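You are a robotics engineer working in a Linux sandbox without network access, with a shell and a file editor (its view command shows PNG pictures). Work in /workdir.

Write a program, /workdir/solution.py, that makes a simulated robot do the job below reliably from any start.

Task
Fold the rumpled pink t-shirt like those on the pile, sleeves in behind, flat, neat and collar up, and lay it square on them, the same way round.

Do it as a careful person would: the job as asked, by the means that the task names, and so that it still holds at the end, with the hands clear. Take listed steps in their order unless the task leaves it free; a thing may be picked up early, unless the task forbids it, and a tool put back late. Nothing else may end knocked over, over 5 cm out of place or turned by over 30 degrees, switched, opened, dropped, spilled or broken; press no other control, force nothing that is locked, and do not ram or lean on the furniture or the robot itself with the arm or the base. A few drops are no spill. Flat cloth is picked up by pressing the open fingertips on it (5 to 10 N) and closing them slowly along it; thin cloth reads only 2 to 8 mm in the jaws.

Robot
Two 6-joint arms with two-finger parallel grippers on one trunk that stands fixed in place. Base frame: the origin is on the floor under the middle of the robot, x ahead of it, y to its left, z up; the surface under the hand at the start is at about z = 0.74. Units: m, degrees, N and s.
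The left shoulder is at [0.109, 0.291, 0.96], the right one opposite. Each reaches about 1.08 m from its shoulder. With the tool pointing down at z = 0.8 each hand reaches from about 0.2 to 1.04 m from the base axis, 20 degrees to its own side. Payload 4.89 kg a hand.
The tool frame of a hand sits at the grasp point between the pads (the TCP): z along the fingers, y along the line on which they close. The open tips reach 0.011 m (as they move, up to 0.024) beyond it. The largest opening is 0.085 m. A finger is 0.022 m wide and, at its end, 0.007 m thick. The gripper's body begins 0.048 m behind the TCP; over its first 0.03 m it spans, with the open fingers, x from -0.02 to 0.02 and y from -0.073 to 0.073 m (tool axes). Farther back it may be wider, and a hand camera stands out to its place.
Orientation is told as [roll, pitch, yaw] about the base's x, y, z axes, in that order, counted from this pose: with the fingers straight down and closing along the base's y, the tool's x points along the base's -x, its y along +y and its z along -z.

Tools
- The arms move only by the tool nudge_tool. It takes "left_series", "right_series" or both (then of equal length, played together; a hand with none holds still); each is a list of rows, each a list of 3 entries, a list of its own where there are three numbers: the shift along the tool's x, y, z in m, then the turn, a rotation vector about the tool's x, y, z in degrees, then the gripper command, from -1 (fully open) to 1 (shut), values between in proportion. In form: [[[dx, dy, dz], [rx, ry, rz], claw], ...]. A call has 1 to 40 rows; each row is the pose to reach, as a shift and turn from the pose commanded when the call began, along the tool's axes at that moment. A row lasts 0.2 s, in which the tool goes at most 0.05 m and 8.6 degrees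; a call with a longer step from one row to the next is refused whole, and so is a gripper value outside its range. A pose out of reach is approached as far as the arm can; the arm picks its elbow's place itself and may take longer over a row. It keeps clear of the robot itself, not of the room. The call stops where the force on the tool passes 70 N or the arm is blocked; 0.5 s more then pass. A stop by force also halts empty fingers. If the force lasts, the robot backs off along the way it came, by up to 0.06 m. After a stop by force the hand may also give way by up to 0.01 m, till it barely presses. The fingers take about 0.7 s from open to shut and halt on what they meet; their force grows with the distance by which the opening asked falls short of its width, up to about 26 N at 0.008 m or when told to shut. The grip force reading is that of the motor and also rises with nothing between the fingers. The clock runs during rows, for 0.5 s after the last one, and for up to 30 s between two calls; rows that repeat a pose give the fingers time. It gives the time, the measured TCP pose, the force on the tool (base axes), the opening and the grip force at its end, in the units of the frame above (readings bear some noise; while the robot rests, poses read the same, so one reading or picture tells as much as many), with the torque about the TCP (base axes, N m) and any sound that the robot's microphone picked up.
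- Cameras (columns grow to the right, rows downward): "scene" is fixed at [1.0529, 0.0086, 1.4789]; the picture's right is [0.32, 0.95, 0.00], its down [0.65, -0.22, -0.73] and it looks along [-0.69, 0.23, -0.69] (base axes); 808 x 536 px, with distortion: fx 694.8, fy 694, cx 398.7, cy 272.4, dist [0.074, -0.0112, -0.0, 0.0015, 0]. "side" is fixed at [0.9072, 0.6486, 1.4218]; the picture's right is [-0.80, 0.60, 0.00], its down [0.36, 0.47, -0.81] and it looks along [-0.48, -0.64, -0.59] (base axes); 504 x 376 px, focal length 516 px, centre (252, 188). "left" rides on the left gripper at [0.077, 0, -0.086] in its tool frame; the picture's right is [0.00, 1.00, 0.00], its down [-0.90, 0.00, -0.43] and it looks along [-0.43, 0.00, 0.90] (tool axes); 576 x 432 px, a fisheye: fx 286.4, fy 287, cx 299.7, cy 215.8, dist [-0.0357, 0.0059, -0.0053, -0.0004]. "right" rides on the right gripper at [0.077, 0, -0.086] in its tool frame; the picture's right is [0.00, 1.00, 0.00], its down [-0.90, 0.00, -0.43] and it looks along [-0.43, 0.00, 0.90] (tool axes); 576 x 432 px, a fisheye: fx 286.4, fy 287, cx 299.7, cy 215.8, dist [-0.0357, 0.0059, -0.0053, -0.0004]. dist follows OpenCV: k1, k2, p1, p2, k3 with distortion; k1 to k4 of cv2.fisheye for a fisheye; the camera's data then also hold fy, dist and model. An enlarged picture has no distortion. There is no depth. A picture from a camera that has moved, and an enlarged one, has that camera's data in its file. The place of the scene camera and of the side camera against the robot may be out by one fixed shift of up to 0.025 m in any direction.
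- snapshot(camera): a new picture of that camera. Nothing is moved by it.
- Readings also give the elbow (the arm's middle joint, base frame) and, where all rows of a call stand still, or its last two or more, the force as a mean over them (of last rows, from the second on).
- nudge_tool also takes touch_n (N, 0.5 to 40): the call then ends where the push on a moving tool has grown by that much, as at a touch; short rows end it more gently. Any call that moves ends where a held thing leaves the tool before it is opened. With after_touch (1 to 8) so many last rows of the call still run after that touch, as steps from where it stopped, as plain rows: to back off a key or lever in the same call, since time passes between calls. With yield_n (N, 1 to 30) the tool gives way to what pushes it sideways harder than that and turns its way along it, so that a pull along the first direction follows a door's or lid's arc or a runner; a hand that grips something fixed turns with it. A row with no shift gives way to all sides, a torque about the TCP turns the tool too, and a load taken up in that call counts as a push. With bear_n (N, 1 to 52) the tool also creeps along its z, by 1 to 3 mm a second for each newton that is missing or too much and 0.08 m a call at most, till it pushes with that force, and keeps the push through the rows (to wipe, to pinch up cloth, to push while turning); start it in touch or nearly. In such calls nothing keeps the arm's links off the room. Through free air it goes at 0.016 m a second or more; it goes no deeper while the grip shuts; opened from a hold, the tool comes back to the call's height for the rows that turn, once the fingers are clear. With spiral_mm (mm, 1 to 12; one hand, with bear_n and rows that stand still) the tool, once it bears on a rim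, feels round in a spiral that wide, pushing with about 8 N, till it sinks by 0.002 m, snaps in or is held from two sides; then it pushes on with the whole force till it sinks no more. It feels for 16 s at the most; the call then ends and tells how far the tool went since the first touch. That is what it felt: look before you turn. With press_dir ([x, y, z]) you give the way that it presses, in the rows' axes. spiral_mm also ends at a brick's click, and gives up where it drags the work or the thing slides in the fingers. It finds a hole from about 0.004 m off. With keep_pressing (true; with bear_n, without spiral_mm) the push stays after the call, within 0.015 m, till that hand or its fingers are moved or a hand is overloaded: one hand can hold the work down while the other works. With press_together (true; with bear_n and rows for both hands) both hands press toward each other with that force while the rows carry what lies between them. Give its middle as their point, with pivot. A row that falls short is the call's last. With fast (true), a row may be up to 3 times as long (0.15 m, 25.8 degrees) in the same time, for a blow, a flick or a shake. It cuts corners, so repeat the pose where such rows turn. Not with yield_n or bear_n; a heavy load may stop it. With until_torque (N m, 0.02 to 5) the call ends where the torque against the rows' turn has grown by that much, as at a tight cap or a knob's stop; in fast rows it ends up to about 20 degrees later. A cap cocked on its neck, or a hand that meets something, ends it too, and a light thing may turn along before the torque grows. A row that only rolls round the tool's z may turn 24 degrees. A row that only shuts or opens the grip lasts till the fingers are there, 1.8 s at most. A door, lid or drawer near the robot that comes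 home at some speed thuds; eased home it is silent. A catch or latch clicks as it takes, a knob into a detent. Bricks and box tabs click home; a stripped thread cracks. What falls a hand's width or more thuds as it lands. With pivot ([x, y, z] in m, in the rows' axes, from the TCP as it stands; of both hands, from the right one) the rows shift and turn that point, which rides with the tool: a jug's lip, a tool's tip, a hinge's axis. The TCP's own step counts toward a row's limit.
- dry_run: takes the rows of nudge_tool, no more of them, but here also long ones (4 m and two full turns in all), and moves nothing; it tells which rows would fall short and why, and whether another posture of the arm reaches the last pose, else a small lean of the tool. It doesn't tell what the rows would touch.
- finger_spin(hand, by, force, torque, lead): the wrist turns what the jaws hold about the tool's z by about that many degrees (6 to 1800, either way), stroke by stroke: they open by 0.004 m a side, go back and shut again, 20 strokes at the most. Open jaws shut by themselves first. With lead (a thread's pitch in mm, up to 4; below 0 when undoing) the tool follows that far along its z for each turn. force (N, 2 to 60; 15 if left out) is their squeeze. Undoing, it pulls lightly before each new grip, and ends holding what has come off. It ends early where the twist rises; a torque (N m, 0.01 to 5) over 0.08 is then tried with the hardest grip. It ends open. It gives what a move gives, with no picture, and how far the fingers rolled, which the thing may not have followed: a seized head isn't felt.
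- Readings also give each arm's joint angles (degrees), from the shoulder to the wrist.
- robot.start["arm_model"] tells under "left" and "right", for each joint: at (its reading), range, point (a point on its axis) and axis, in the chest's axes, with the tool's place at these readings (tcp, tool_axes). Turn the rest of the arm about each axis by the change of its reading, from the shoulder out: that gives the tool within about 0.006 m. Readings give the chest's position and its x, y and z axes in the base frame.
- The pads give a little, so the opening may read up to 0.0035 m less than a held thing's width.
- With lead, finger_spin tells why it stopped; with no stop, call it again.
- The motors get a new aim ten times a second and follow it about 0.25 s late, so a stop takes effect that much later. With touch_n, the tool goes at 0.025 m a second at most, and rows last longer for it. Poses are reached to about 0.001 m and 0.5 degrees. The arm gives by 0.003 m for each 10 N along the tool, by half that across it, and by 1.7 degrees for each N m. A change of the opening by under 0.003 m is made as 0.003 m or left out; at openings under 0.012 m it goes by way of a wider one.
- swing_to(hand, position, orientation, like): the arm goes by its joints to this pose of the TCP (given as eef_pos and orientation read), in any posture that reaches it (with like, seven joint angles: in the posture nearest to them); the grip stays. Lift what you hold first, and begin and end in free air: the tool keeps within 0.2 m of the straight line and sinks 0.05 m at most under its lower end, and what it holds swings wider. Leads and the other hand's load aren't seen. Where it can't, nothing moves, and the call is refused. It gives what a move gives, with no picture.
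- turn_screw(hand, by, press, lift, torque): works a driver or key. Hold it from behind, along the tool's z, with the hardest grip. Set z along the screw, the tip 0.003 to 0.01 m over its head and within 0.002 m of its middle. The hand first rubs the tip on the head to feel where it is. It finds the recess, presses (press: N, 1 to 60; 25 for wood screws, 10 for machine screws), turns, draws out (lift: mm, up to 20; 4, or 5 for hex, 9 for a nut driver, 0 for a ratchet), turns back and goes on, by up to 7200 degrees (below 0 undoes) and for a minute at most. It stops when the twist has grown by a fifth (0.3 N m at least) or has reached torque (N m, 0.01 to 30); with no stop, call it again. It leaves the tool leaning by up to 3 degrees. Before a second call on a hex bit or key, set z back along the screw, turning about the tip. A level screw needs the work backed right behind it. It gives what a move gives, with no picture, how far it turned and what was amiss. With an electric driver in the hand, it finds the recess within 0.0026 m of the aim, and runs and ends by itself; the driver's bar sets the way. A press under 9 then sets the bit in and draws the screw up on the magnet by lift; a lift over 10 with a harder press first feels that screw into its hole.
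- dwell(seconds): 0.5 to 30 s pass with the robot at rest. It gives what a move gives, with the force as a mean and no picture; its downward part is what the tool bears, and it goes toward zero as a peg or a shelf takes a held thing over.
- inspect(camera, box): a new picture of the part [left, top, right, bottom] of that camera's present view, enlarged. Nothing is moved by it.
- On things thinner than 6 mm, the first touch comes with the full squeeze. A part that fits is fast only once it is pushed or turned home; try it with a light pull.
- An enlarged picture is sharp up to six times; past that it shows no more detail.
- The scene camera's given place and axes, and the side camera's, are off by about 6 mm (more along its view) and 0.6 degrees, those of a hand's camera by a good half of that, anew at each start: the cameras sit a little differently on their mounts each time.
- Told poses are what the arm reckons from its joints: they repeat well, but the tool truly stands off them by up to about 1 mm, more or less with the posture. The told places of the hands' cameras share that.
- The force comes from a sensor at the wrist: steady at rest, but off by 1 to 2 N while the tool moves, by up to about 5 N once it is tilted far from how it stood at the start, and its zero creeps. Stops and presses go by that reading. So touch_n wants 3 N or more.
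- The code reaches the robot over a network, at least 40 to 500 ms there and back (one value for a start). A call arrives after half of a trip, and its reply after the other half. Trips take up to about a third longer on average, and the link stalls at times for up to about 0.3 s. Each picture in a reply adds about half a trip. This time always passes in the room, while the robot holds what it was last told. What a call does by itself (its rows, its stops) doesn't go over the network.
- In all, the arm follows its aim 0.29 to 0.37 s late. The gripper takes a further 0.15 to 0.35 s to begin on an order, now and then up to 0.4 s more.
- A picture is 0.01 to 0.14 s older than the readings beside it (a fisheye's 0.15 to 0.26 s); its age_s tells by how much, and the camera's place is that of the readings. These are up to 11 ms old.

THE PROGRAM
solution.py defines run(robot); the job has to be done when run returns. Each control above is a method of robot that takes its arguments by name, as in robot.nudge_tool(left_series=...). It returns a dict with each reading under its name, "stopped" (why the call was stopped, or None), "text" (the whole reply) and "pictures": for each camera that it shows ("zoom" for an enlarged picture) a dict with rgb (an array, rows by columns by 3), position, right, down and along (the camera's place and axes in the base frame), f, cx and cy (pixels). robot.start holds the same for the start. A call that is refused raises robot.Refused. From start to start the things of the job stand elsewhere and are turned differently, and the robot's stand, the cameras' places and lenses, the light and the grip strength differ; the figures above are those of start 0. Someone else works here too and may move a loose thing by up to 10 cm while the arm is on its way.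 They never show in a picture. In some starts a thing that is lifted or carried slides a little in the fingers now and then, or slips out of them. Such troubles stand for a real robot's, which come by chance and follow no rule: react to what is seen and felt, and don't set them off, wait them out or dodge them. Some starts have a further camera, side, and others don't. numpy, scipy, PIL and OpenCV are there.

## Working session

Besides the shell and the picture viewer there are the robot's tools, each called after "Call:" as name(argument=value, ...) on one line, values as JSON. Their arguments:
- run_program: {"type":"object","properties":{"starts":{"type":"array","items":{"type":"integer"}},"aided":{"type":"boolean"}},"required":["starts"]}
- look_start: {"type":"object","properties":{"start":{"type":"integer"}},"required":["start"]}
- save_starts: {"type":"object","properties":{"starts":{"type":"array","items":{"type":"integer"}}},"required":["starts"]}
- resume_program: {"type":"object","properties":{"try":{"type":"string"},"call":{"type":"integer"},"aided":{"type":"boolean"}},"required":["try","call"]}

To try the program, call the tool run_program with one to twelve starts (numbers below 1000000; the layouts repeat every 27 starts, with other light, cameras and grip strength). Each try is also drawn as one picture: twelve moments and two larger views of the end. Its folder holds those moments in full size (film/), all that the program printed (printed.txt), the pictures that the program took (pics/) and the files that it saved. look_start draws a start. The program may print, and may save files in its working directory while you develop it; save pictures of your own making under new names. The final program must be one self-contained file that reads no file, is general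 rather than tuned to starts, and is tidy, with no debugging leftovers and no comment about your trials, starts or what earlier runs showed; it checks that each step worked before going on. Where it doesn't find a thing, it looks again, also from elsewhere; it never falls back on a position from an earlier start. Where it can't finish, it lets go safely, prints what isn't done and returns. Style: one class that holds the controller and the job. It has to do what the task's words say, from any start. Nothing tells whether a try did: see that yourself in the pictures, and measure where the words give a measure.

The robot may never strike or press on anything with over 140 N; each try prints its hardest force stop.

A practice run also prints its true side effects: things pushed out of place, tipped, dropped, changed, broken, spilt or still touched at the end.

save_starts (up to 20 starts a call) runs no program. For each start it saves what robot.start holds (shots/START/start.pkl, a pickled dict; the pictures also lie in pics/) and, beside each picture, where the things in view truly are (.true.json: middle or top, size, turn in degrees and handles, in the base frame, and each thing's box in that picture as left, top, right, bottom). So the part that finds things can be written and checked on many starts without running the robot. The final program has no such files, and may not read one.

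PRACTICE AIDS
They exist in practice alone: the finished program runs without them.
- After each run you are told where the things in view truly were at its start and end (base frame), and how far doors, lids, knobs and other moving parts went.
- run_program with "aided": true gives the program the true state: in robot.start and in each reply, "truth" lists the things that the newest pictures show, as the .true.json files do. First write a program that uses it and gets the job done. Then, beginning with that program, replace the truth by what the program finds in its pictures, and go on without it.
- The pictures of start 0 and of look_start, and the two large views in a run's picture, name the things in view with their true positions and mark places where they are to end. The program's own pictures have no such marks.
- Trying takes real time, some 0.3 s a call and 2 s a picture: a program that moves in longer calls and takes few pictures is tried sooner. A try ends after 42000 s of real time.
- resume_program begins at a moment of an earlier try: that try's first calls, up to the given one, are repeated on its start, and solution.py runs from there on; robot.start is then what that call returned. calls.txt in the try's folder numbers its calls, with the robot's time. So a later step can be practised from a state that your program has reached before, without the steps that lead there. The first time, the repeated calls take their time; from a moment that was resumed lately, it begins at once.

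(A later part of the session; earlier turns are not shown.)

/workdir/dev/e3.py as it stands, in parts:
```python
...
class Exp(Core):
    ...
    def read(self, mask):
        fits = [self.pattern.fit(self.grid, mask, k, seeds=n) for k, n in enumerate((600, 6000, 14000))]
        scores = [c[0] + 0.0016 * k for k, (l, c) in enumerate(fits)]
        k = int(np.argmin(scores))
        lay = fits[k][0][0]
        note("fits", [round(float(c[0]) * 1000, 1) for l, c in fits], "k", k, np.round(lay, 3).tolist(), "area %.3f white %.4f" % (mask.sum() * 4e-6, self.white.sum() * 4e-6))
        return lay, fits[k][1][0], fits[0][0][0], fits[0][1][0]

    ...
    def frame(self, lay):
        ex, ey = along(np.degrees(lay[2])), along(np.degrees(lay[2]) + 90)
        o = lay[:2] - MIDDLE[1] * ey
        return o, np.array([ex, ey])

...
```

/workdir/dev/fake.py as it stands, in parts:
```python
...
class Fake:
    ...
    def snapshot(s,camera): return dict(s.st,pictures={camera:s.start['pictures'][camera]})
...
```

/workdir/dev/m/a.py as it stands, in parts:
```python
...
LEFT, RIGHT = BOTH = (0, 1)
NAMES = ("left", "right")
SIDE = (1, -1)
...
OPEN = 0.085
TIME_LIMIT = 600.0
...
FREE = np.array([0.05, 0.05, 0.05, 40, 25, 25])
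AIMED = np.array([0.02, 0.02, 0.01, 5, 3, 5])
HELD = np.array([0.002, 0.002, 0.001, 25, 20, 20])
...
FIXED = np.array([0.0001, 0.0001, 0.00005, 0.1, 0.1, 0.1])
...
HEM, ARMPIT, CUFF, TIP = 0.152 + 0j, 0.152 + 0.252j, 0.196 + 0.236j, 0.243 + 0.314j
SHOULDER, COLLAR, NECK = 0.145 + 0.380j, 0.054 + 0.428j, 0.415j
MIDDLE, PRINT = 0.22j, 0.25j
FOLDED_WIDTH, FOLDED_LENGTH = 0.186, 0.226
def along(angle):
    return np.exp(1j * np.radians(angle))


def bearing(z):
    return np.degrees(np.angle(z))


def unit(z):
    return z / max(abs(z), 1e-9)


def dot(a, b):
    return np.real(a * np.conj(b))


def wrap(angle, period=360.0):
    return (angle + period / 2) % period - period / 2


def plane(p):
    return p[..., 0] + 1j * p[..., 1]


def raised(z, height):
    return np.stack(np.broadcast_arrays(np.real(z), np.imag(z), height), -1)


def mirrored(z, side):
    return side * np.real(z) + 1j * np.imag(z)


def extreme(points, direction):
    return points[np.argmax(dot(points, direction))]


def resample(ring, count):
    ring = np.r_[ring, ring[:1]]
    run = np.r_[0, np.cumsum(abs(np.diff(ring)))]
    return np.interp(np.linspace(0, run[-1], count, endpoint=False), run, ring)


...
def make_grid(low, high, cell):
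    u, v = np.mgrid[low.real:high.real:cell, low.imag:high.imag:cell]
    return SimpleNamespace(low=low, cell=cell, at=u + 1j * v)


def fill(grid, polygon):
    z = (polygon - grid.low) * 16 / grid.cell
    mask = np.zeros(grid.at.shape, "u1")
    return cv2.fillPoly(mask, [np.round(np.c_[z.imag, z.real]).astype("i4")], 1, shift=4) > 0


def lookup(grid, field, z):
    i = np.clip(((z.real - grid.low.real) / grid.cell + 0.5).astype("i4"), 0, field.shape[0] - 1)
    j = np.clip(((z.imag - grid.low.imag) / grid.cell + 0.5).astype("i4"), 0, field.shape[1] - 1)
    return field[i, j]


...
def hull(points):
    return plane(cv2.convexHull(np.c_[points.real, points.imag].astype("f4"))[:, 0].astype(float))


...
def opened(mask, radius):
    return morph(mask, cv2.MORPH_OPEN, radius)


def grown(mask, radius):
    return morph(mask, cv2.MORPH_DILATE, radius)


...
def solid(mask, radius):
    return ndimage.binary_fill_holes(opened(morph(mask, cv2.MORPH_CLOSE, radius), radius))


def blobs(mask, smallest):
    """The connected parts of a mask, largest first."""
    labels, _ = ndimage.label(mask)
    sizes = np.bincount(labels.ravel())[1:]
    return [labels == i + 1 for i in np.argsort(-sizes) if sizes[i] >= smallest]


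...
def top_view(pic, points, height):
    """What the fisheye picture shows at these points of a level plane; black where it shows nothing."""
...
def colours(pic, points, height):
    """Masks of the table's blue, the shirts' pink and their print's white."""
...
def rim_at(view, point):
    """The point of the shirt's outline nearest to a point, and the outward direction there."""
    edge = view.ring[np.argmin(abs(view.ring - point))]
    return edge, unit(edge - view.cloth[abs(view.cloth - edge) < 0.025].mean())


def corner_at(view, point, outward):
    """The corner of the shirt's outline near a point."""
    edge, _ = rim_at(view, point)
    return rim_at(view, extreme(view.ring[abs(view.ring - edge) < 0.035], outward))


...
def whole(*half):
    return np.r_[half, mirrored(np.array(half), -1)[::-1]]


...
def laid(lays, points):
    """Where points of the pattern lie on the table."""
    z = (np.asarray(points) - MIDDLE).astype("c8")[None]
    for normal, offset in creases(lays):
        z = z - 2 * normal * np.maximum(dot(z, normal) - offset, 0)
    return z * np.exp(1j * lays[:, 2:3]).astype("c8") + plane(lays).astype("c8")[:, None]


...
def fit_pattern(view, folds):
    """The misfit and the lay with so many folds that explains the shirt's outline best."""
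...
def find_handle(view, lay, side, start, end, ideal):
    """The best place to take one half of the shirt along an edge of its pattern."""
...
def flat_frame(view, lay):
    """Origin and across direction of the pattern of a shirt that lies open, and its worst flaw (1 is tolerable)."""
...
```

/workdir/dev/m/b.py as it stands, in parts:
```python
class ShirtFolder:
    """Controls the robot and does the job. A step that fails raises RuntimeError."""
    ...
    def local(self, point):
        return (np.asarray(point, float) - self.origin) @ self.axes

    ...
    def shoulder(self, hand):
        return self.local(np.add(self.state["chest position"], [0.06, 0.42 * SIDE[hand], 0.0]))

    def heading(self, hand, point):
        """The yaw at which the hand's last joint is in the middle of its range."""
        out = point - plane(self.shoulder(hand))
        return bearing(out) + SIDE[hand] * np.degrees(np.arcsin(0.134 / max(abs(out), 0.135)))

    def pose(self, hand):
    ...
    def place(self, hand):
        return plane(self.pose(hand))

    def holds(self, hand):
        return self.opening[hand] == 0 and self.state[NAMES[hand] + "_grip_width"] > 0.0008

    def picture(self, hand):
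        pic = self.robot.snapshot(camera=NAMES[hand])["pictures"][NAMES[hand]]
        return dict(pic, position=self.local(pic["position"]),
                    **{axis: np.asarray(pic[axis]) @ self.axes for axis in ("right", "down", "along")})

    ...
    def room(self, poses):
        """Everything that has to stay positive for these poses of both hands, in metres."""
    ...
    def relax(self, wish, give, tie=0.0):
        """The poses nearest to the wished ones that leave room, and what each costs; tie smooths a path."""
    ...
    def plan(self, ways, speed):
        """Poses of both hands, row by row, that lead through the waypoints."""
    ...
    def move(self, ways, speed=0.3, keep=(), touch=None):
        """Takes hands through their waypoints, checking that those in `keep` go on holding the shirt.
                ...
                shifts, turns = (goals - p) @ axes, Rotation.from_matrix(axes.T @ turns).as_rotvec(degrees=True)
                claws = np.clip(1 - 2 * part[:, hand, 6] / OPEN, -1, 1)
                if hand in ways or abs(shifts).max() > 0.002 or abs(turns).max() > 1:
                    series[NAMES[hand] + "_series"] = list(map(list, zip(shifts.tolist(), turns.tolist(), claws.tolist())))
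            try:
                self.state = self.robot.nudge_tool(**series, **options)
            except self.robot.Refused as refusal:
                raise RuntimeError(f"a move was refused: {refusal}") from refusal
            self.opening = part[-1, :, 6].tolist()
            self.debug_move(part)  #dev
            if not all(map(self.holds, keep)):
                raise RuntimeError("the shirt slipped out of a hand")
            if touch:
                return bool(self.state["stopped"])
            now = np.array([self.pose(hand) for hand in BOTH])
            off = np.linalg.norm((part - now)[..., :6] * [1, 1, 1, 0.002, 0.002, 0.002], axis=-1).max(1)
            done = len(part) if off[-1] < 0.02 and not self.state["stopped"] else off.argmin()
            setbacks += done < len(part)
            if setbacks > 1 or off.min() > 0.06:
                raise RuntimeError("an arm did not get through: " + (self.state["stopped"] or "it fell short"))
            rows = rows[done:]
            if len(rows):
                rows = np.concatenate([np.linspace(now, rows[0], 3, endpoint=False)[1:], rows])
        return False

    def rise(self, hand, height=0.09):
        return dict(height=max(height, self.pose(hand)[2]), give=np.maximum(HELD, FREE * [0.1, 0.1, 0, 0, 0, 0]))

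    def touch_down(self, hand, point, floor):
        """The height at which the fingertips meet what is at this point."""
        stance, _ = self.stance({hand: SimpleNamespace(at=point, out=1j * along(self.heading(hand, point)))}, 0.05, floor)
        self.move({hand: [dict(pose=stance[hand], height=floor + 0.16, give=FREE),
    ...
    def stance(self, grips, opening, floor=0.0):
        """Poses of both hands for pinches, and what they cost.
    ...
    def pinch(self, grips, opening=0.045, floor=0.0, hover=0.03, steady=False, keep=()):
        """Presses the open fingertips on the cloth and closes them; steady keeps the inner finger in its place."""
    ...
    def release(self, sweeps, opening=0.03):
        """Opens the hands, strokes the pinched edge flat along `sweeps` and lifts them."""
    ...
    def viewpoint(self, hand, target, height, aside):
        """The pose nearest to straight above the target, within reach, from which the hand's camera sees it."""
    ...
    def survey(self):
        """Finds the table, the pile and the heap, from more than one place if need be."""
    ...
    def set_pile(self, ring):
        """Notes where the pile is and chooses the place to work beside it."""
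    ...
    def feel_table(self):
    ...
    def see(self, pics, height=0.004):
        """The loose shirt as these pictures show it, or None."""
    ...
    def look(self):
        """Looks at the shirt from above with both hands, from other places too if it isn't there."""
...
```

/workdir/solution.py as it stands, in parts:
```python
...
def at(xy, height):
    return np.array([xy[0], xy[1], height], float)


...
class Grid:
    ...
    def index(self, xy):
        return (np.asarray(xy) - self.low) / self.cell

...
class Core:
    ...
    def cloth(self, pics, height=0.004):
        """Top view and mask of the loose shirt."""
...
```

```bash
cd /workdir/dev/m; python3 - <<'E'
s=open('b.py').read()
old=s[s.index("            self.opening = part[-1, :, 6].tolist()"):s.index("        return False\n\n    def rise")]
new='''            now = np.array([self.pose(hand) for hand in BOTH])
            now[:, 6] = [self.state[name + "_grip_width"] for name in NAMES]
            off = np.linalg.norm((part - now) * [1, 1, 1, 0.002, 0.002, 0.002, 0.5], axis=-1).max(1)
            done = len(part) if touch or off[-1] < 0.02 and not self.state["stopped"] else off.argmin()
            now[:, 6] = self.opening = part[min(done, len(part) - 1), :, 6].tolist()
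            self.debug_move(part)  #dev
            if not all(map(self.holds, keep)):
                raise RuntimeError("the shirt slipped out of a hand")
            if touch:
                return bool(self.state["stopped"])
            setbacks += done < len(part)
            if setbacks > 1 or off.min() > 0.06:
                raise RuntimeError("an arm did not get through: " + (self.state["stopped"] or "it fell short"))
            rows = rows[done:]
            if len(rows):
                rows = np.concatenate([np.linspace(now, rows[0], 3, endpoint=False)[1:], rows])
'''
s=s.replace(old,new)
open('b.py','w').write(s)
E
cat > c.py <<'E'

    def find_pile(self):
        """Looks down on the pile: its middle, the way its collars point, its outline and the middle of its print."""
        for height, aside in ((0.42, -0.03), (0.56, -0.1)):
            target = self.pile.mean()
            self.move({LEFT: [dict(self.rise(LEFT), opening=OPEN),
                              dict(pose=self.viewpoint(LEFT, target, height, aside), give=AIMED)]}, 0.5)
            pic = self.picture(LEFT)
            grid = make_grid(target - 0.28 - 0.28j, target + 0.28 + 0.28j, 0.002)
            _, pink, white = colours(pic, grid.at, self.pile_top - 0.008)
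            self.debug_pile(pic, grid)  #dev
            parts = blobs(opened(solid(pink, 2), 4), 6000)
            if parts:
                break
        else:
            raise RuntimeError("the pile is not in sight")
        ring = hull(grid.at[min(parts, key=lambda part: abs(grid.at[part].mean() - target))])
        (u, v), (a, b), angle = cv2.minAreaRect(np.c_[ring.real, ring.imag].astype("f4"))
        middle, axis = complex(u, v), along(wrap(angle + 90 * (b > a), 180))
        marks = grid.at[opened(white & fill(grid, ring), 2)]
        mark = marks.mean() if len(marks) > 200 else None
        if mark is not None and dot(mark - middle, axis) > 0.02:
            axis = -axis
        note("pile", np.round(middle, 4), "axis %.1f size %.3f %.3f" % (bearing(axis), max(a, b), min(a, b)), mark)  #dev
        return SimpleNamespace(middle=middle, axis=axis, ring=ring, mark=mark)

    # ---- Spreading the shirt

    def shortfall(self, places, heights):
        """How far the hands fall short of each of these pairs of places."""
        wish = np.tile([self.pose(hand) for hand in BOTH], (len(places), 1, 1))
        wish[..., :3], wish[..., 4:6] = raised(np.array(places), heights), 0
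        poses, _ = self.relax(wish, np.tile(HELD, (len(places), 2, 1)))
        return np.linalg.norm((poses - wish)[..., :3], axis=-1).max(1) - np.minimum(self.room(poses).min(-1), 0)

    def string_out(self, hand):
        """Lifts the shirt with one hand and lays it out in a line; gives the grip for its far tip."""
        other, way, middle = 1 - hand, 1j * self.forward * SIDE[hand], self.centre - 0.02
        top, end = middle - 0.1 * way, middle + 0.2 * way
        yaw = self.pose(hand)[3]
        yaw += np.clip(self.heading(hand, middle) - yaw, -60, 60)
        watch, low = self.viewpoint(other, middle - 0.06 * way, 0.4, 0.12), self.pose(hand)[2]
        self.move({hand: [dict(height=low + 0.003), dict(height=low + 0.02, rows=2), dict(height=low + 0.15),
                          dict(at=top, height=0.52, yaw=yaw, lean=0, give=HELD * [5, 5, 3, 1, 1, 1]), dict(rows=2),
                          dict(height=0.445), dict(at=(top + end) / 2, height=0.28, rows=3),
                          dict(at=end, height=0.115, rows=3)],
                   other: [dict(opening=OPEN, give=FREE), {}, self.rise(other, 0.18),
                           dict(pose=watch, at=middle - 0.36 * way, height=0.31, give=FREE), {}, {}, {},
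                           dict(pose=watch, give=AIMED)]}, 0.45, keep=[hand])
        view = self.see([self.picture(other)], 0.008)
        reach = abs(view.cloth - end) * (dot(view.cloth - end, way) < -0.03) if view else np.zeros(1)
        if reach.max() < 0.16:
            raise RuntimeError("the shirt did not trail out")
        tip = view.cloth[reach.argmax()]
        out = unit(tip - view.cloth[abs(view.cloth - tip) < 0.06].mean())
        return SimpleNamespace(at=tip - 0.025 * out, out=1j * out, play=45)

    def take_heap(self, view):
        """Pinches an outlying part of the shirt, however it lies; gives the hand that holds it."""
        middle = view.cloth.mean()
        spots = view.ring - 0.03 * np.exp(1j * np.angle(view.ring - middle))
        free = (spots.real > 0.02) & (spots.imag > 0.02) & (spots.imag < self.span - 0.035)
        spots = spots[free & lookup(view.grid, view.mask, spots)]
        for spot in spots[np.argsort(-abs(spots - middle))][:240:20]:
            grip = SimpleNamespace(at=spot, out=1j * unit(spot - middle), play=45)
            cost, hand = min((self.stance({hand: grip}, 0.05)[1] + 10 * abs(spot - plane(self.shoulder(hand))), hand)
                             for hand in BOTH)
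            if cost < 20:
                self.pinch({hand: grip}, 0.05, floor=0.003, hover=0.08)
                return hand
        raise RuntimeError("no part of the shirt is within reach")

    def funnel(self, hand):
        """From any hold, passes the shirt on by its lowest tips till two corners are held, and lays it out."""
        for _ in range(2):
            self.pinch({1 - hand: self.string_out(hand)}, 0.05, floor=0.001, hover=0.04, keep=[hand])
            hand = 1 - hand
        twists = [np.clip(self.heading(hand, self.centre) - self.pose(hand)[3], -30, 30) for hand in BOTH]
        self.spread(twists, 0.37, 0.3, complex(self.near + 0.06, self.mid), -1, stretch=0.11)

    def spread(self, twists, gap, length, finish, draw, across=1j, stretch=0.05, drag=0.04):
        """Hangs the shirt between both hands, pulls it taut and lays it down while drawing it toward `finish`."""
        def pair(point):
            return [point + side * across * gap / 2 for side in SIDE]

        middle, half = (self.place(LEFT) + self.place(RIGHT)) / 2, (self.place(LEFT) - self.place(RIGHT)) / 2
        hold = finish - draw * length
        hold = complex(np.clip(hold.real, self.near + 0.08, self.near + 0.26), hold.imag)
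        turn, ways = wrap(bearing(across) - bearing(half)), {}
        for hand in BOTH:
            ways[hand] = [dict(height=self.pose(hand)[2] + 0.07)]
            for share, height in ((0.35, 0.55), (0.7, 0.85), (1, 1)):
                arm = unit(half) * along(share * turn) * (abs(half) + min(1, 2 * share) * (gap / 2 - abs(half)))
                ways[hand].append(dict(at=middle + share * (hold - middle) + SIDE[hand] * arm, lean=0,
                                       height=height * (length + 0.1), yaw=self.pose(hand)[3] + share * twists[hand]))
        self.move(ways, 0.35, keep=BOTH)
        self.move({hand: [dict(at=self.place(hand) + SIDE[hand] * across * stretch)] for hand in BOTH},
                  0.05, keep=BOTH, touch=3)
        gap = abs(self.place(LEFT) - self.place(RIGHT)) - 0.012
        runs = length + drag - np.arange(0, 0.2, 0.02)
        short = self.shortfall([pair(finish - draw * run) for run in runs], length + 0.035)
        run = runs[np.argmin(np.maximum(short, 0.003))]
        note("   gap %.3f run %.3f length %.3f" % (gap, run, length))  #dev
        course = ((run, length + 0.035, 0, 1), (run - 0.04, length - 0.035, 0, 2), (0.05, 0.026, 25, 8), (0, 0.004, 25, 2))
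        self.move({hand: [dict(at=pair(finish - draw * back)[hand], height=height, lean=-lean * draw, rows=rows)
                          for back, height, lean, rows in course] for hand in BOTH}, 0.3, keep=BOTH)
        ends = [self.place(hand) for hand in BOTH]
        self.release({hand: 0.028 * draw for hand in BOTH})
        return ends

    @staticmethod
    def edge_grips(handles, across=1j):
        """Grips for a left and a right handle, with the twists that turn the held edge into line with the hands."""
        return {hand: SimpleNamespace(at=handle.edge - 0.007 * handle.out, out=handle.out, play=25,
                                      twist=wrap(bearing(-SIDE[hand] * across) - bearing(handle.inward)))
                for hand, handle in enumerate(handles)}

    def take_edge(self, grips):
        """Pinches with both hands; gives the twists that their wrists have room for."""
        self.pinch(grips, 0.042)
        wound = [self.pose(hand)[3] - self.heading(hand, self.centre) for hand in BOTH]
        return [np.clip(wound[hand] + grips[hand].twist, -140, 140) - wound[hand] for hand in BOTH]

    def choose_edge(self, view, lay, history):
        """Which edge to lift the shirt by, "hem" or "top", and its handles; None if neither lies open."""
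        repeats = {"hem": 0.04 * (history[-1:] == ["hem"]) + 0.15 * (history[-2:] == ["hem"] * 2),
                   "top": 0.05 + 0.25 * (history[-1:] == ["top"])}
        plans = []
        for edge, course in (("hem", (0.03 + 0j, HEM, HEM.real)), ("top", (COLLAR, TIP, 0.15))):
            handles = sorted((find_handle(view, lay, side, *course) for side in SIDE), key=lambda h: -h.edge.imag)
            apart = handles[LEFT].edge - handles[RIGHT].edge
            cost = (2 if edge == "hem" else 1) * sum(handle.cost for handle in handles) + repeats[edge]
            cost += (abs(apart) < 0.15) + 0.004 * self.stance(self.edge_grips(handles), 0.042)[1]
            plans.append((cost, edge, handles))
        note("   plans", [(p[1], round(p[0], 3), [np.round(h.point, 3) for h in p[2]]) for p in plans])  #dev
        cost, edge, handles = min(plans, key=lambda plan: plan[0])
        self.debug_lay(lay, handles)  #dev
        return (edge, handles) if cost < 0.8 else (None, None)

    def lift_by_top(self, handles):
        """Hangs the shirt by its shoulders and draws it toward the robot, which lays its hem open."""
        gap = abs(handles[LEFT].point - handles[RIGHT].point) - 0.07
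        length = (handles[LEFT].point + handles[RIGHT].point).imag / 2 - 0.02
        self.spread(self.take_edge(self.edge_grips(handles)), gap, length, complex(self.near + 0.05, self.mid), -1)

    def lift_by_hem(self, handles, turn_over):
        """Hangs the shirt by its hem and draws it away from the robot, collar near.

        To turn it over, it is first laid crosswise, so that each hand can take the other's corner.
        """
        gap, length = abs(handles[LEFT].point - handles[RIGHT].point) - 0.07, COLLAR.imag - 0.018
        if turn_over:
            straight = (plane(self.local([0, 0, 0])) + 0.8 * self.forward).imag
            draw, v = min((1j, min(max(straight, 0.42), self.span - 0.07)),
                          (-1j, max(min(straight, self.span - 0.44), 0.06)), key=lambda end: abs(end[1] - straight))
            across = 1j * draw
            ends = self.spread(self.take_edge(self.edge_grips(handles, across)), gap, length,
                               complex(self.near + 0.18, v), draw, across, drag=0.0)
            view, handles = self.look(), []
            for hand in (RIGHT, LEFT):
                outward = unit(draw + SIDE[hand] * across)
                edge, out = corner_at(view, ends[hand] + 0.025 * outward, outward)
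                if abs(edge - ends[hand]) > 0.07:
                    raise RuntimeError("the hem is not where it was laid")
                handles.append(SimpleNamespace(edge=edge, out=out, inward=-SIDE[hand] * across))
        self.spread(self.take_edge(self.edge_grips(handles)), gap, length, complex(self.near + length, self.mid), 1)

    def lay_flat(self):
        """Works the shirt till it lies flat and face down, collar near; gives the view of it and its frame."""
        history, failures = [], 0
        while failures < 6 and self.state["clock"] < TIME_LIMIT - 110:
            try:
                view = self.look()
                fits = [fit_pattern(view, folds) for folds in range(3 if view.area > 0.055 else 0)]
                face_up = len(view.print) > 75
                note("   fits", [round(float(f[0]) * 1000, 1) for f in fits], "area %.3f print %d" % (view.area, len(view.print)), history)  #dev
                if view.area > 0.115 and not face_up:
                    origin, across, flaw = flat_frame(view, fits[0][1])
                    placed = abs(wrap(bearing(across) - 90)) < 15 and abs(origin + MIDDLE * across - self.centre) < 0.06
                    if placed and flaw < 1 + 0.2 * max(0, history.count("hem") - 1):
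                        return view, origin, across
                misfit, lay = min(fits, key=lambda fit: fit[0] + 0.0008 * fit[1].size, default=(np.inf, None))
                edge, handles = self.choose_edge(view, lay, history) if misfit < 0.012 else (None, None)
                history.append(edge)
                if edge == "hem":
                    corners = laid(lay, PRINT + np.array([0, 0.002, 0.002j]))[0]
                    unfolded = ((corners[2] - corners[0]) / (corners[1] - corners[0] + 1e-9)).imag > 0
                    self.lift_by_hem(handles, face_up and unfolded == (handles[LEFT].point.real > 0))
                elif edge == "top":
                    self.lift_by_top(handles)
                else:
                    self.funnel(self.take_heap(view))
            except RuntimeError as trouble:
                print("Spreading again, as", trouble)
                note("FAILED", trouble)  #dev
                failures += 1
                self.let_go()
        raise RuntimeError("the shirt could not be spread flat")

    # ---- Folding

    def fold_over(self, arcs, floor):
        """Swings the pinched edges over and lays them down; an arc is (start, crease point, goal, twist)."""
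        ways, sweeps = {}, {}
        for hand, (start, crease, goal, twist) in arcs.items():
            over, yaw, lag = unit(goal - crease), self.pose(hand)[3], self.place(hand) - start
            sweeps[hand], ways[hand] = 0.025 * over, []
            for angle in (25, 60, 95, 130, 160, 180):
                swing, share = along(angle), angle / 180
                point = crease + abs(swing.real) * ((start if angle < 90 else goal) - crease)
                ways[hand].append(dict(at=point + lag * max(0, 1 - angle / 50), yaw=yaw + share * twist,
                                       height=0.82 * abs(start - crease) * swing.imag + floor * min(1, 2 * share),
                                       lean=-25 * share * over, rows=2))
        self.move(ways, 0.24, keep=BOTH)
        self.release(sweeps, 0.026)

    def fold_sides(self, view, origin, across):
        """Folds each side with its sleeve onto the shirt's back."""
        def hem_edge(side):
            half = mirrored((view.ring - origin) / across, side)
            level = extreme(half, 1 - 1j).imag + 0.022
            return complex(half[abs(half.imag - level) < 0.004].real.max(), level)

        def on_table(point):
            return origin + mirrored(point, side) * across

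        opening, depth, crease = 0.038, 0.023, FOLDED_WIDTH / 2
        seam = unit(TIP - SHOULDER)
        edges = {side: hem_edge(side) for side in SIDE}
        for side in (-1, 1):
            half = mirrored((view.ring - origin) / across, side)
            sleeve = half[(half.real > 0.165) & (half.imag > 0.2)]
            if not len(sleeve):
                raise RuntimeError("a sleeve is hidden")
            cuff, out = rim_at(view, on_table(sleeve[np.argmin(abs(abs(sleeve - SHOULDER) - 0.1) - 0.2 * sleeve.real)]))
            hem = SimpleNamespace(at=on_table(hem_edge(side) + opening / 2 - depth), out=side * across)
            top = SimpleNamespace(at=cuff + (opening / 2 - depth) * out, out=out,
                                  twist=np.clip(wrap(bearing(across) - bearing(out), 180), -40, 40))
            own = LEFT if side > 0 else RIGHT
            far = min((own, 1 - own), key=lambda hand: 2 * (hand != own) + self.stance({hand: hem, 1 - hand: top}, opening)[1])
            self.pinch({far: hem, 1 - far: top}, opening, steady=True)
            arcs = {}
            for hand, held, pull, shift, twist in (
                    (far, edges[side] - depth, -0.003j, hem_edge(side) - edges[side], 0),
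                    (1 - far, SHOULDER + (0.1 - 1j * depth) * seam, 0.003j, 0, top.twist)):
                points = held, complex(crease, held.imag), 2 * crease + 0.008 + mirrored(held, -1) + pull
                arcs[hand] = *(on_table(point + shift) for point in points), twist
            self.fold_over(arcs, 0.008)
            view = self.look()
            half = mirrored((view.ring - origin) / across, side)
            note("   side", side, [round(half[abs(half.imag - y) < 0.01].real.max(initial=0), 3) for y in np.arange(0.02, 0.41, 0.04)])  #dev
            if half.real.max() > crease + 0.035:
                raise RuntimeError("a side did not fold in")
        return view

    def fold_half(self, view, origin, across):
        """Folds the hem up to the collar."""
        opening, depth = 0.046, 0.032
        ring = (view.ring - origin) / across
        crease = ring.imag.max() - FOLDED_LENGTH
        chest = ring[abs(ring.imag - 0.33) < 0.05].real
        corners = [mirrored(extreme(mirrored(ring, side), 1 - 1j), side) for side in SIDE]
        aside = (chest.max() + chest.min()) / 2 - np.mean(corners).real
        grips, arcs = {}, {}
        for hand, corner in enumerate(corners):
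            out = mirrored(along(-45), SIDE[hand])
            held = corner - depth * out
            goal = complex(held.real + aside, 2 * crease - held.imag - 0.012)
            grips[hand] = SimpleNamespace(at=origin + (held + opening / 2 * out) * across, out=out * across,
                                          lean=-5 * out * across)
            points = held, complex(held.real + aside / 2, crease), goal
            arcs[hand] = *(origin + point * across for point in points), -25 * SIDE[hand]
        self.pinch(grips, opening, floor=0.0005, steady=True)
        self.fold_over(arcs, 0.014)

    # ---- Laying it on the pile

    def measure_packet(self, view):
        """The folded shirt's middle, the way from its collar to its fold, its length and its width."""
        angle = cv2.minAreaRect(np.c_[view.ring.real, view.ring.imag].astype("f4"))[2]
        axis = along(wrap(angle, 90))
        z = view.cloth / axis
        first, last = z.real.min(), np.percentile(z.real, 97) + 0.006
        right, left = np.percentile(z.imag, [5, 95]) + [-0.009, 0.009]
        note("packet", np.round(complex(first + last, left + right) / 2 * axis, 4), "axis %.1f size %.3f %.3f extent %.3f %.3f" % (bearing(axis), last - first, left - right, np.ptp(z.real), np.ptp(z.imag)))  #dev
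        if abs(last - first - FOLDED_LENGTH) > 0.04 or abs(left - right - FOLDED_WIDTH) > 0.04:
            raise RuntimeError("the folded shirt is out of shape")
        return complex(first + last, left + right) / 2 * axis, axis, last - first, left - right

    def put_on_pile(self):
        """Lifts the folded shirt by its fold and lays it on the pile, collar first, which turns it face up."""
        pile = self.find_pile()
        self.set_pile(pile.ring)
        self.pile_top = self.touch_down(LEFT, pile.middle, 0.05)
        note("pile top", self.pile_top)  #dev
        middle, axis, length, width = self.measure_packet(self.look())
        pile.middle += self.pile.mean() - pile.ring.mean()
        opening, depth, lane = 0.056, 0.034, width / 2 - 0.026
        hang = length - depth
        spots = [middle + (length / 2 - depth + 1j * side * lane) * axis for side in SIDE]
        leans = [-10 * axis, (-10 + 25j) * axis]
        self.pinch({hand: SimpleNamespace(at=spots[hand] + opening / 2 * axis, out=axis, lean=leans[hand],
                                          yaw=bearing(axis) + 90, play=8) for hand in BOTH},
                   opening, floor=0.0005, steady=True)
        self.move({hand: [dict(at=spots[hand] - back * axis, height=height, lean=leans[hand] + 10 * axis, rows=2)
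                          for back, height in ((0.015, 0.035), (hang - 0.03, hang - 0.015), (hang - 0.01, hang + 0.03))]
                   for hand in BOTH}, 0.24, keep=BOTH)
        # Where the right hand cannot reach over the pile's far edge, the shirt is laid on a slant.
        ends = np.array([pile.middle + (depth - length / 2 + 1j * side * lane) * pile.axis for side in SIDE])
        first = pile.middle + (length / 2 - 0.5j * width) * pile.axis
        slants = pile.axis * along(-np.arange(0, 39, 3))[:, None]
        hangs = dot(first - ends, slants)
        short = self.shortfall(ends + hangs * slants, self.pile_top + hangs + 0.02)
        best = np.argmin(np.maximum(short, 0.002))
        slant, hangs = slants[best, 0], hangs[best]
        note("   slant %.0f short %.3f" % (bearing(slant / pile.axis), short[best]))  #dev
        ways, turn = {}, bearing(pile.axis / axis)
        for hand in BOTH:
            above = ends[hand] + hangs[hand] * slant
            ways[hand] = [dict(at=self.place(hand) + 0.1 * (above - self.place(hand)), height=self.pile_top + hang + 0.05),
                          dict(at=above, height=self.pile_top + hangs[hand] + 0.04, rows=10,
                               yaw=self.pose(hand)[3] + turn + bearing(slant / pile.axis)),
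                          dict(height=self.pile_top + hangs[hand] + 0.015, rows=3)]
        self.move(ways, 0.24, keep=BOTH)
        self.debug_side()  #dev
        ways = {}
        for hand in BOTH:
            backs = np.maximum(hangs[hand] - np.linspace(0.004, hangs.max(), 6), 0)
            ways[hand] = [dict(at=ends[hand] + back * slant, height=self.pile_top + max(back, 0.012), rows=2,
                               lean=leans[hand] * pile.axis / axis + (10 + 6 * k) * pile.axis)
                          for k, back in enumerate(backs)]
        self.move(ways, 0.24, keep=BOTH)
        self.release({hand: -0.04 * pile.axis for hand in BOTH}, 0.034)
        return pile

    def check_pile(self, before):
        """Raises if the shirt does not lie square on the pile."""
        self.move({RIGHT: [dict(pose=self.viewpoint(RIGHT, self.centre, 0.55, 0.2), give=FREE)]}, 0.5)
        self.pile_top += 0.012
        after = self.find_pile()
        z = (after.ring - before.middle) / before.axis
        beyond = max(abs(z.real).max() - FOLDED_LENGTH / 2, abs(z.imag).max() - FOLDED_WIDTH / 2)
        note("beyond %.3f" % beyond, None if after.mark is None or before.mark is None else np.round((after.mark - before.mark) / before.axis, 3))  #dev

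    # ---- The job

    def let_go(self):
        """Lays down whatever is held, at the place of work, and opens the hands."""
        holding = [hand for hand in BOTH if self.holds(hand) and self.pose(hand)[2] > 0.03]
        try:
            if holding:
                self.string_out(holding[0])
        except RuntimeError as trouble:
            print("While laying the shirt down,", trouble)
        self.move({hand: [dict(opening=max(self.opening[hand], 0.04), give=FIXED), self.rise(hand, 0.2)] for hand in BOTH})

    def run(self):
        self.survey()
        self.feel_table()
        for _ in range(2):
            try:
                view, origin, across = self.lay_flat()
                view = self.fold_sides(view, origin, across)
                self.fold_half(view, origin, across)
                self.check_pile(self.put_on_pile())
                return
            except RuntimeError as trouble:
                print("Starting again, as", trouble)
                note("FAILED", trouble)  #dev
                self.let_go()
                if self.state["clock"] > 170:  #dev
                    return  #dev


def run(robot):
    ShirtFolder(robot).run()
E
cat > dbg.py <<'E'


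import pickle, time, traceback
T0, SAVED, LAST = time.time(), [0], {}


def note(*a):
    with open("log.txt", "a") as f:
        print(*a, file=f)


def _plan(self, wish, eased):
    d = abs(eased - wish).max(0)
    r = self.room(eased)
    LAST["plan"] = " dev%s room %.3f#%d" % (np.round(np.r_[1000 * d[:, :3].max(1), d[:, 3:6].max(1)]).astype(int).tolist(), r.min(), r.min(0).argmin())


def _move(self, part):
    who = [f.name for f in traceback.extract_stack()[-4:-2]]
    s = "%-22s t=%.1f r=%.0f n=%d" % ("/".join(who)[-22:], self.state["clock"], time.time() - T0, len(part))
    for h in BOTH:
        q = self.pose(h)
        s += " | %.3f %.3f %.3f %d %d %d F%.0f w%.1f" % (*q[:3], *np.round(q[3:6]), self.state[NAMES[h] + "_force"][2], 1000 * self.state[NAMES[h] + "_grip_width"])
    off = max(np.linalg.norm((self.pose(h) - part[-1, h])[:3]) for h in BOTH)
    stop = self.state["stopped"] or ""
    note(s + LAST.pop("plan", ""), "off %.3f" % off if off > 0.004 else "", "touch" if "changed by" in stop else stop[:150])
    for l in self.state["text"].split("\n"):
        if "out of reach" in l or "would" in l or "sound" in l.lower():
            note("      TEXT", l[:260])


def _keep(self, tag, pics):
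    keys = lies = None
    for t in self.state.get("truth", []):
        if t["name"] == "pink t-shirt":
            keys, lies = np.array([self.local(p) for p in t["own_corners"] + [t["neck"]]]), t["lies_open"]
    name = "k%02d_%s" % (SAVED[0], tag)
    SAVED[0] += 1
    note("  keep", name, lies, "" if keys is None else np.round(keys, 3).tolist())
    pickle.dump(dict(pics=pics, keys=keys, origin=self.origin, axes=self.axes, pile=self.pile, truth=self.state.get("truth")), open(name + ".pkl", "wb"))
    return name


def _px(grid, z):
    z = (z - grid.low) / grid.cell
    return int(round(z.imag)), int(round(z.real))


def _view(self, pics, view):
    name = _keep(self, traceback.extract_stack()[-4].name if len(pics) == 2 else "tip", pics)
    im = top_view(pics[0], self.grid.at, 0.004)
    if view:
        im[grown(view.mask, 1) & ~view.mask] = (0, 255, 0)
    LAST["im"], LAST["name"] = im, name
    cv2.imwrite(name + ".jpg", im[::-1, ::-1, ::-1])


def _lay(self, lay, handles):
    im = LAST["im"]
    for z in laid(lay, resample(whole(HEM, ARMPIT, CUFF, TIP, SHOULDER, COLLAR, NECK), 200))[0]:
        cv2.circle(im, _px(self.grid, z), 0, (0, 0, 0), -1)
    for h in handles:
        cv2.line(im, _px(self.grid, h.edge + 0.014 * h.out), _px(self.grid, h.edge - 0.028 * h.out), (255, 255, 0), 2)
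    cv2.imwrite(LAST["name"] + ".jpg", im[::-1, ::-1, ::-1])


def _pile(self, pic, grid):
    cv2.imwrite(_keep(self, "pile", [pic]) + ".jpg", top_view(pic, grid.at, self.pile_top - 0.008)[::-1, ::-1, ::-1])


def _side(self):
    pic = self.robot.snapshot(camera="scene")["pictures"]["scene"]
    cv2.imwrite("hang%02d.jpg" % SAVED[0], pic["rgb"][..., ::-1])


ShirtFolder.debug_plan, ShirtFolder.debug_move, ShirtFolder.debug_view = _plan, _move, _view
ShirtFolder.debug_lay, ShirtFolder.debug_pile, ShirtFolder.debug_side = _lay, _pile, _side
E
cd /workdir; cat > mk.sh <<'E'
#!/bin/bash
# mk.sh [final]
cd /workdir/dev/m
if [ "$1" = final ]; then cat a.py b.py c.py | grep -v '#dev$' > /workdir/solution.py; else cat a.py b.py c.py dbg.py "$@" > /workdir/solution.py; fi
E
./mk.sh; python3 -c "import solution"; cat runs/005_*/log.txt | grep "^table"
```

```text
table [ 0.44  -0.184  0.74 ] 0.0 heap [0.121 0.335] pile [0.148 0.692] span 0.596
table [ 0.496 -0.128  0.74 ] 0.0 heap [0.21  0.362] pile [0.162 0.696] span 0.588
table [ 0.492 -0.228  0.74 ] 0.0 heap [0.126 0.397] pile [0.165 0.63 ] span 0.532
table [ 0.592 -0.276  0.74 ] 0.0 heap [0.178 0.345] pile [0.149 0.637] span 0.544
table [ 0.258 -0.086  0.74 ] -45.0 heap [0.195 0.348] pile [0.146 0.626] span 0.526
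table [ 0.536 -0.328  0.74 ] 0.0 heap [0.158 0.284] pile [0.169 0.714] span 0.612
table [ 0.192 -0.324  0.74 ] 0.0 heap [0.132 0.404] pile [0.144 0.664] span 0.564
table [ 0.296 -0.324  0.74 ] 0.0 heap [0.167 0.316] pile [0.135 0.703] span 0.604
table [ 0.281 -0.326  0.74 ] -0.5 heap [0.151 0.394] pile [0.163 0.623] span 0.504
table [ 0.492 -0.524  0.74 ] 0.0 heap [0.158 0.363] pile [0.169 0.698] span 0.604
table [ 0.436 -0.328  0.74 ] 0.0 heap [0.221 0.311] pile [0.176 0.683] span 0.584
table [ 0.288 -0.324  0.74 ] 0.0 heap [0.151 0.302] pile [0.179 0.649] span 0.556
```

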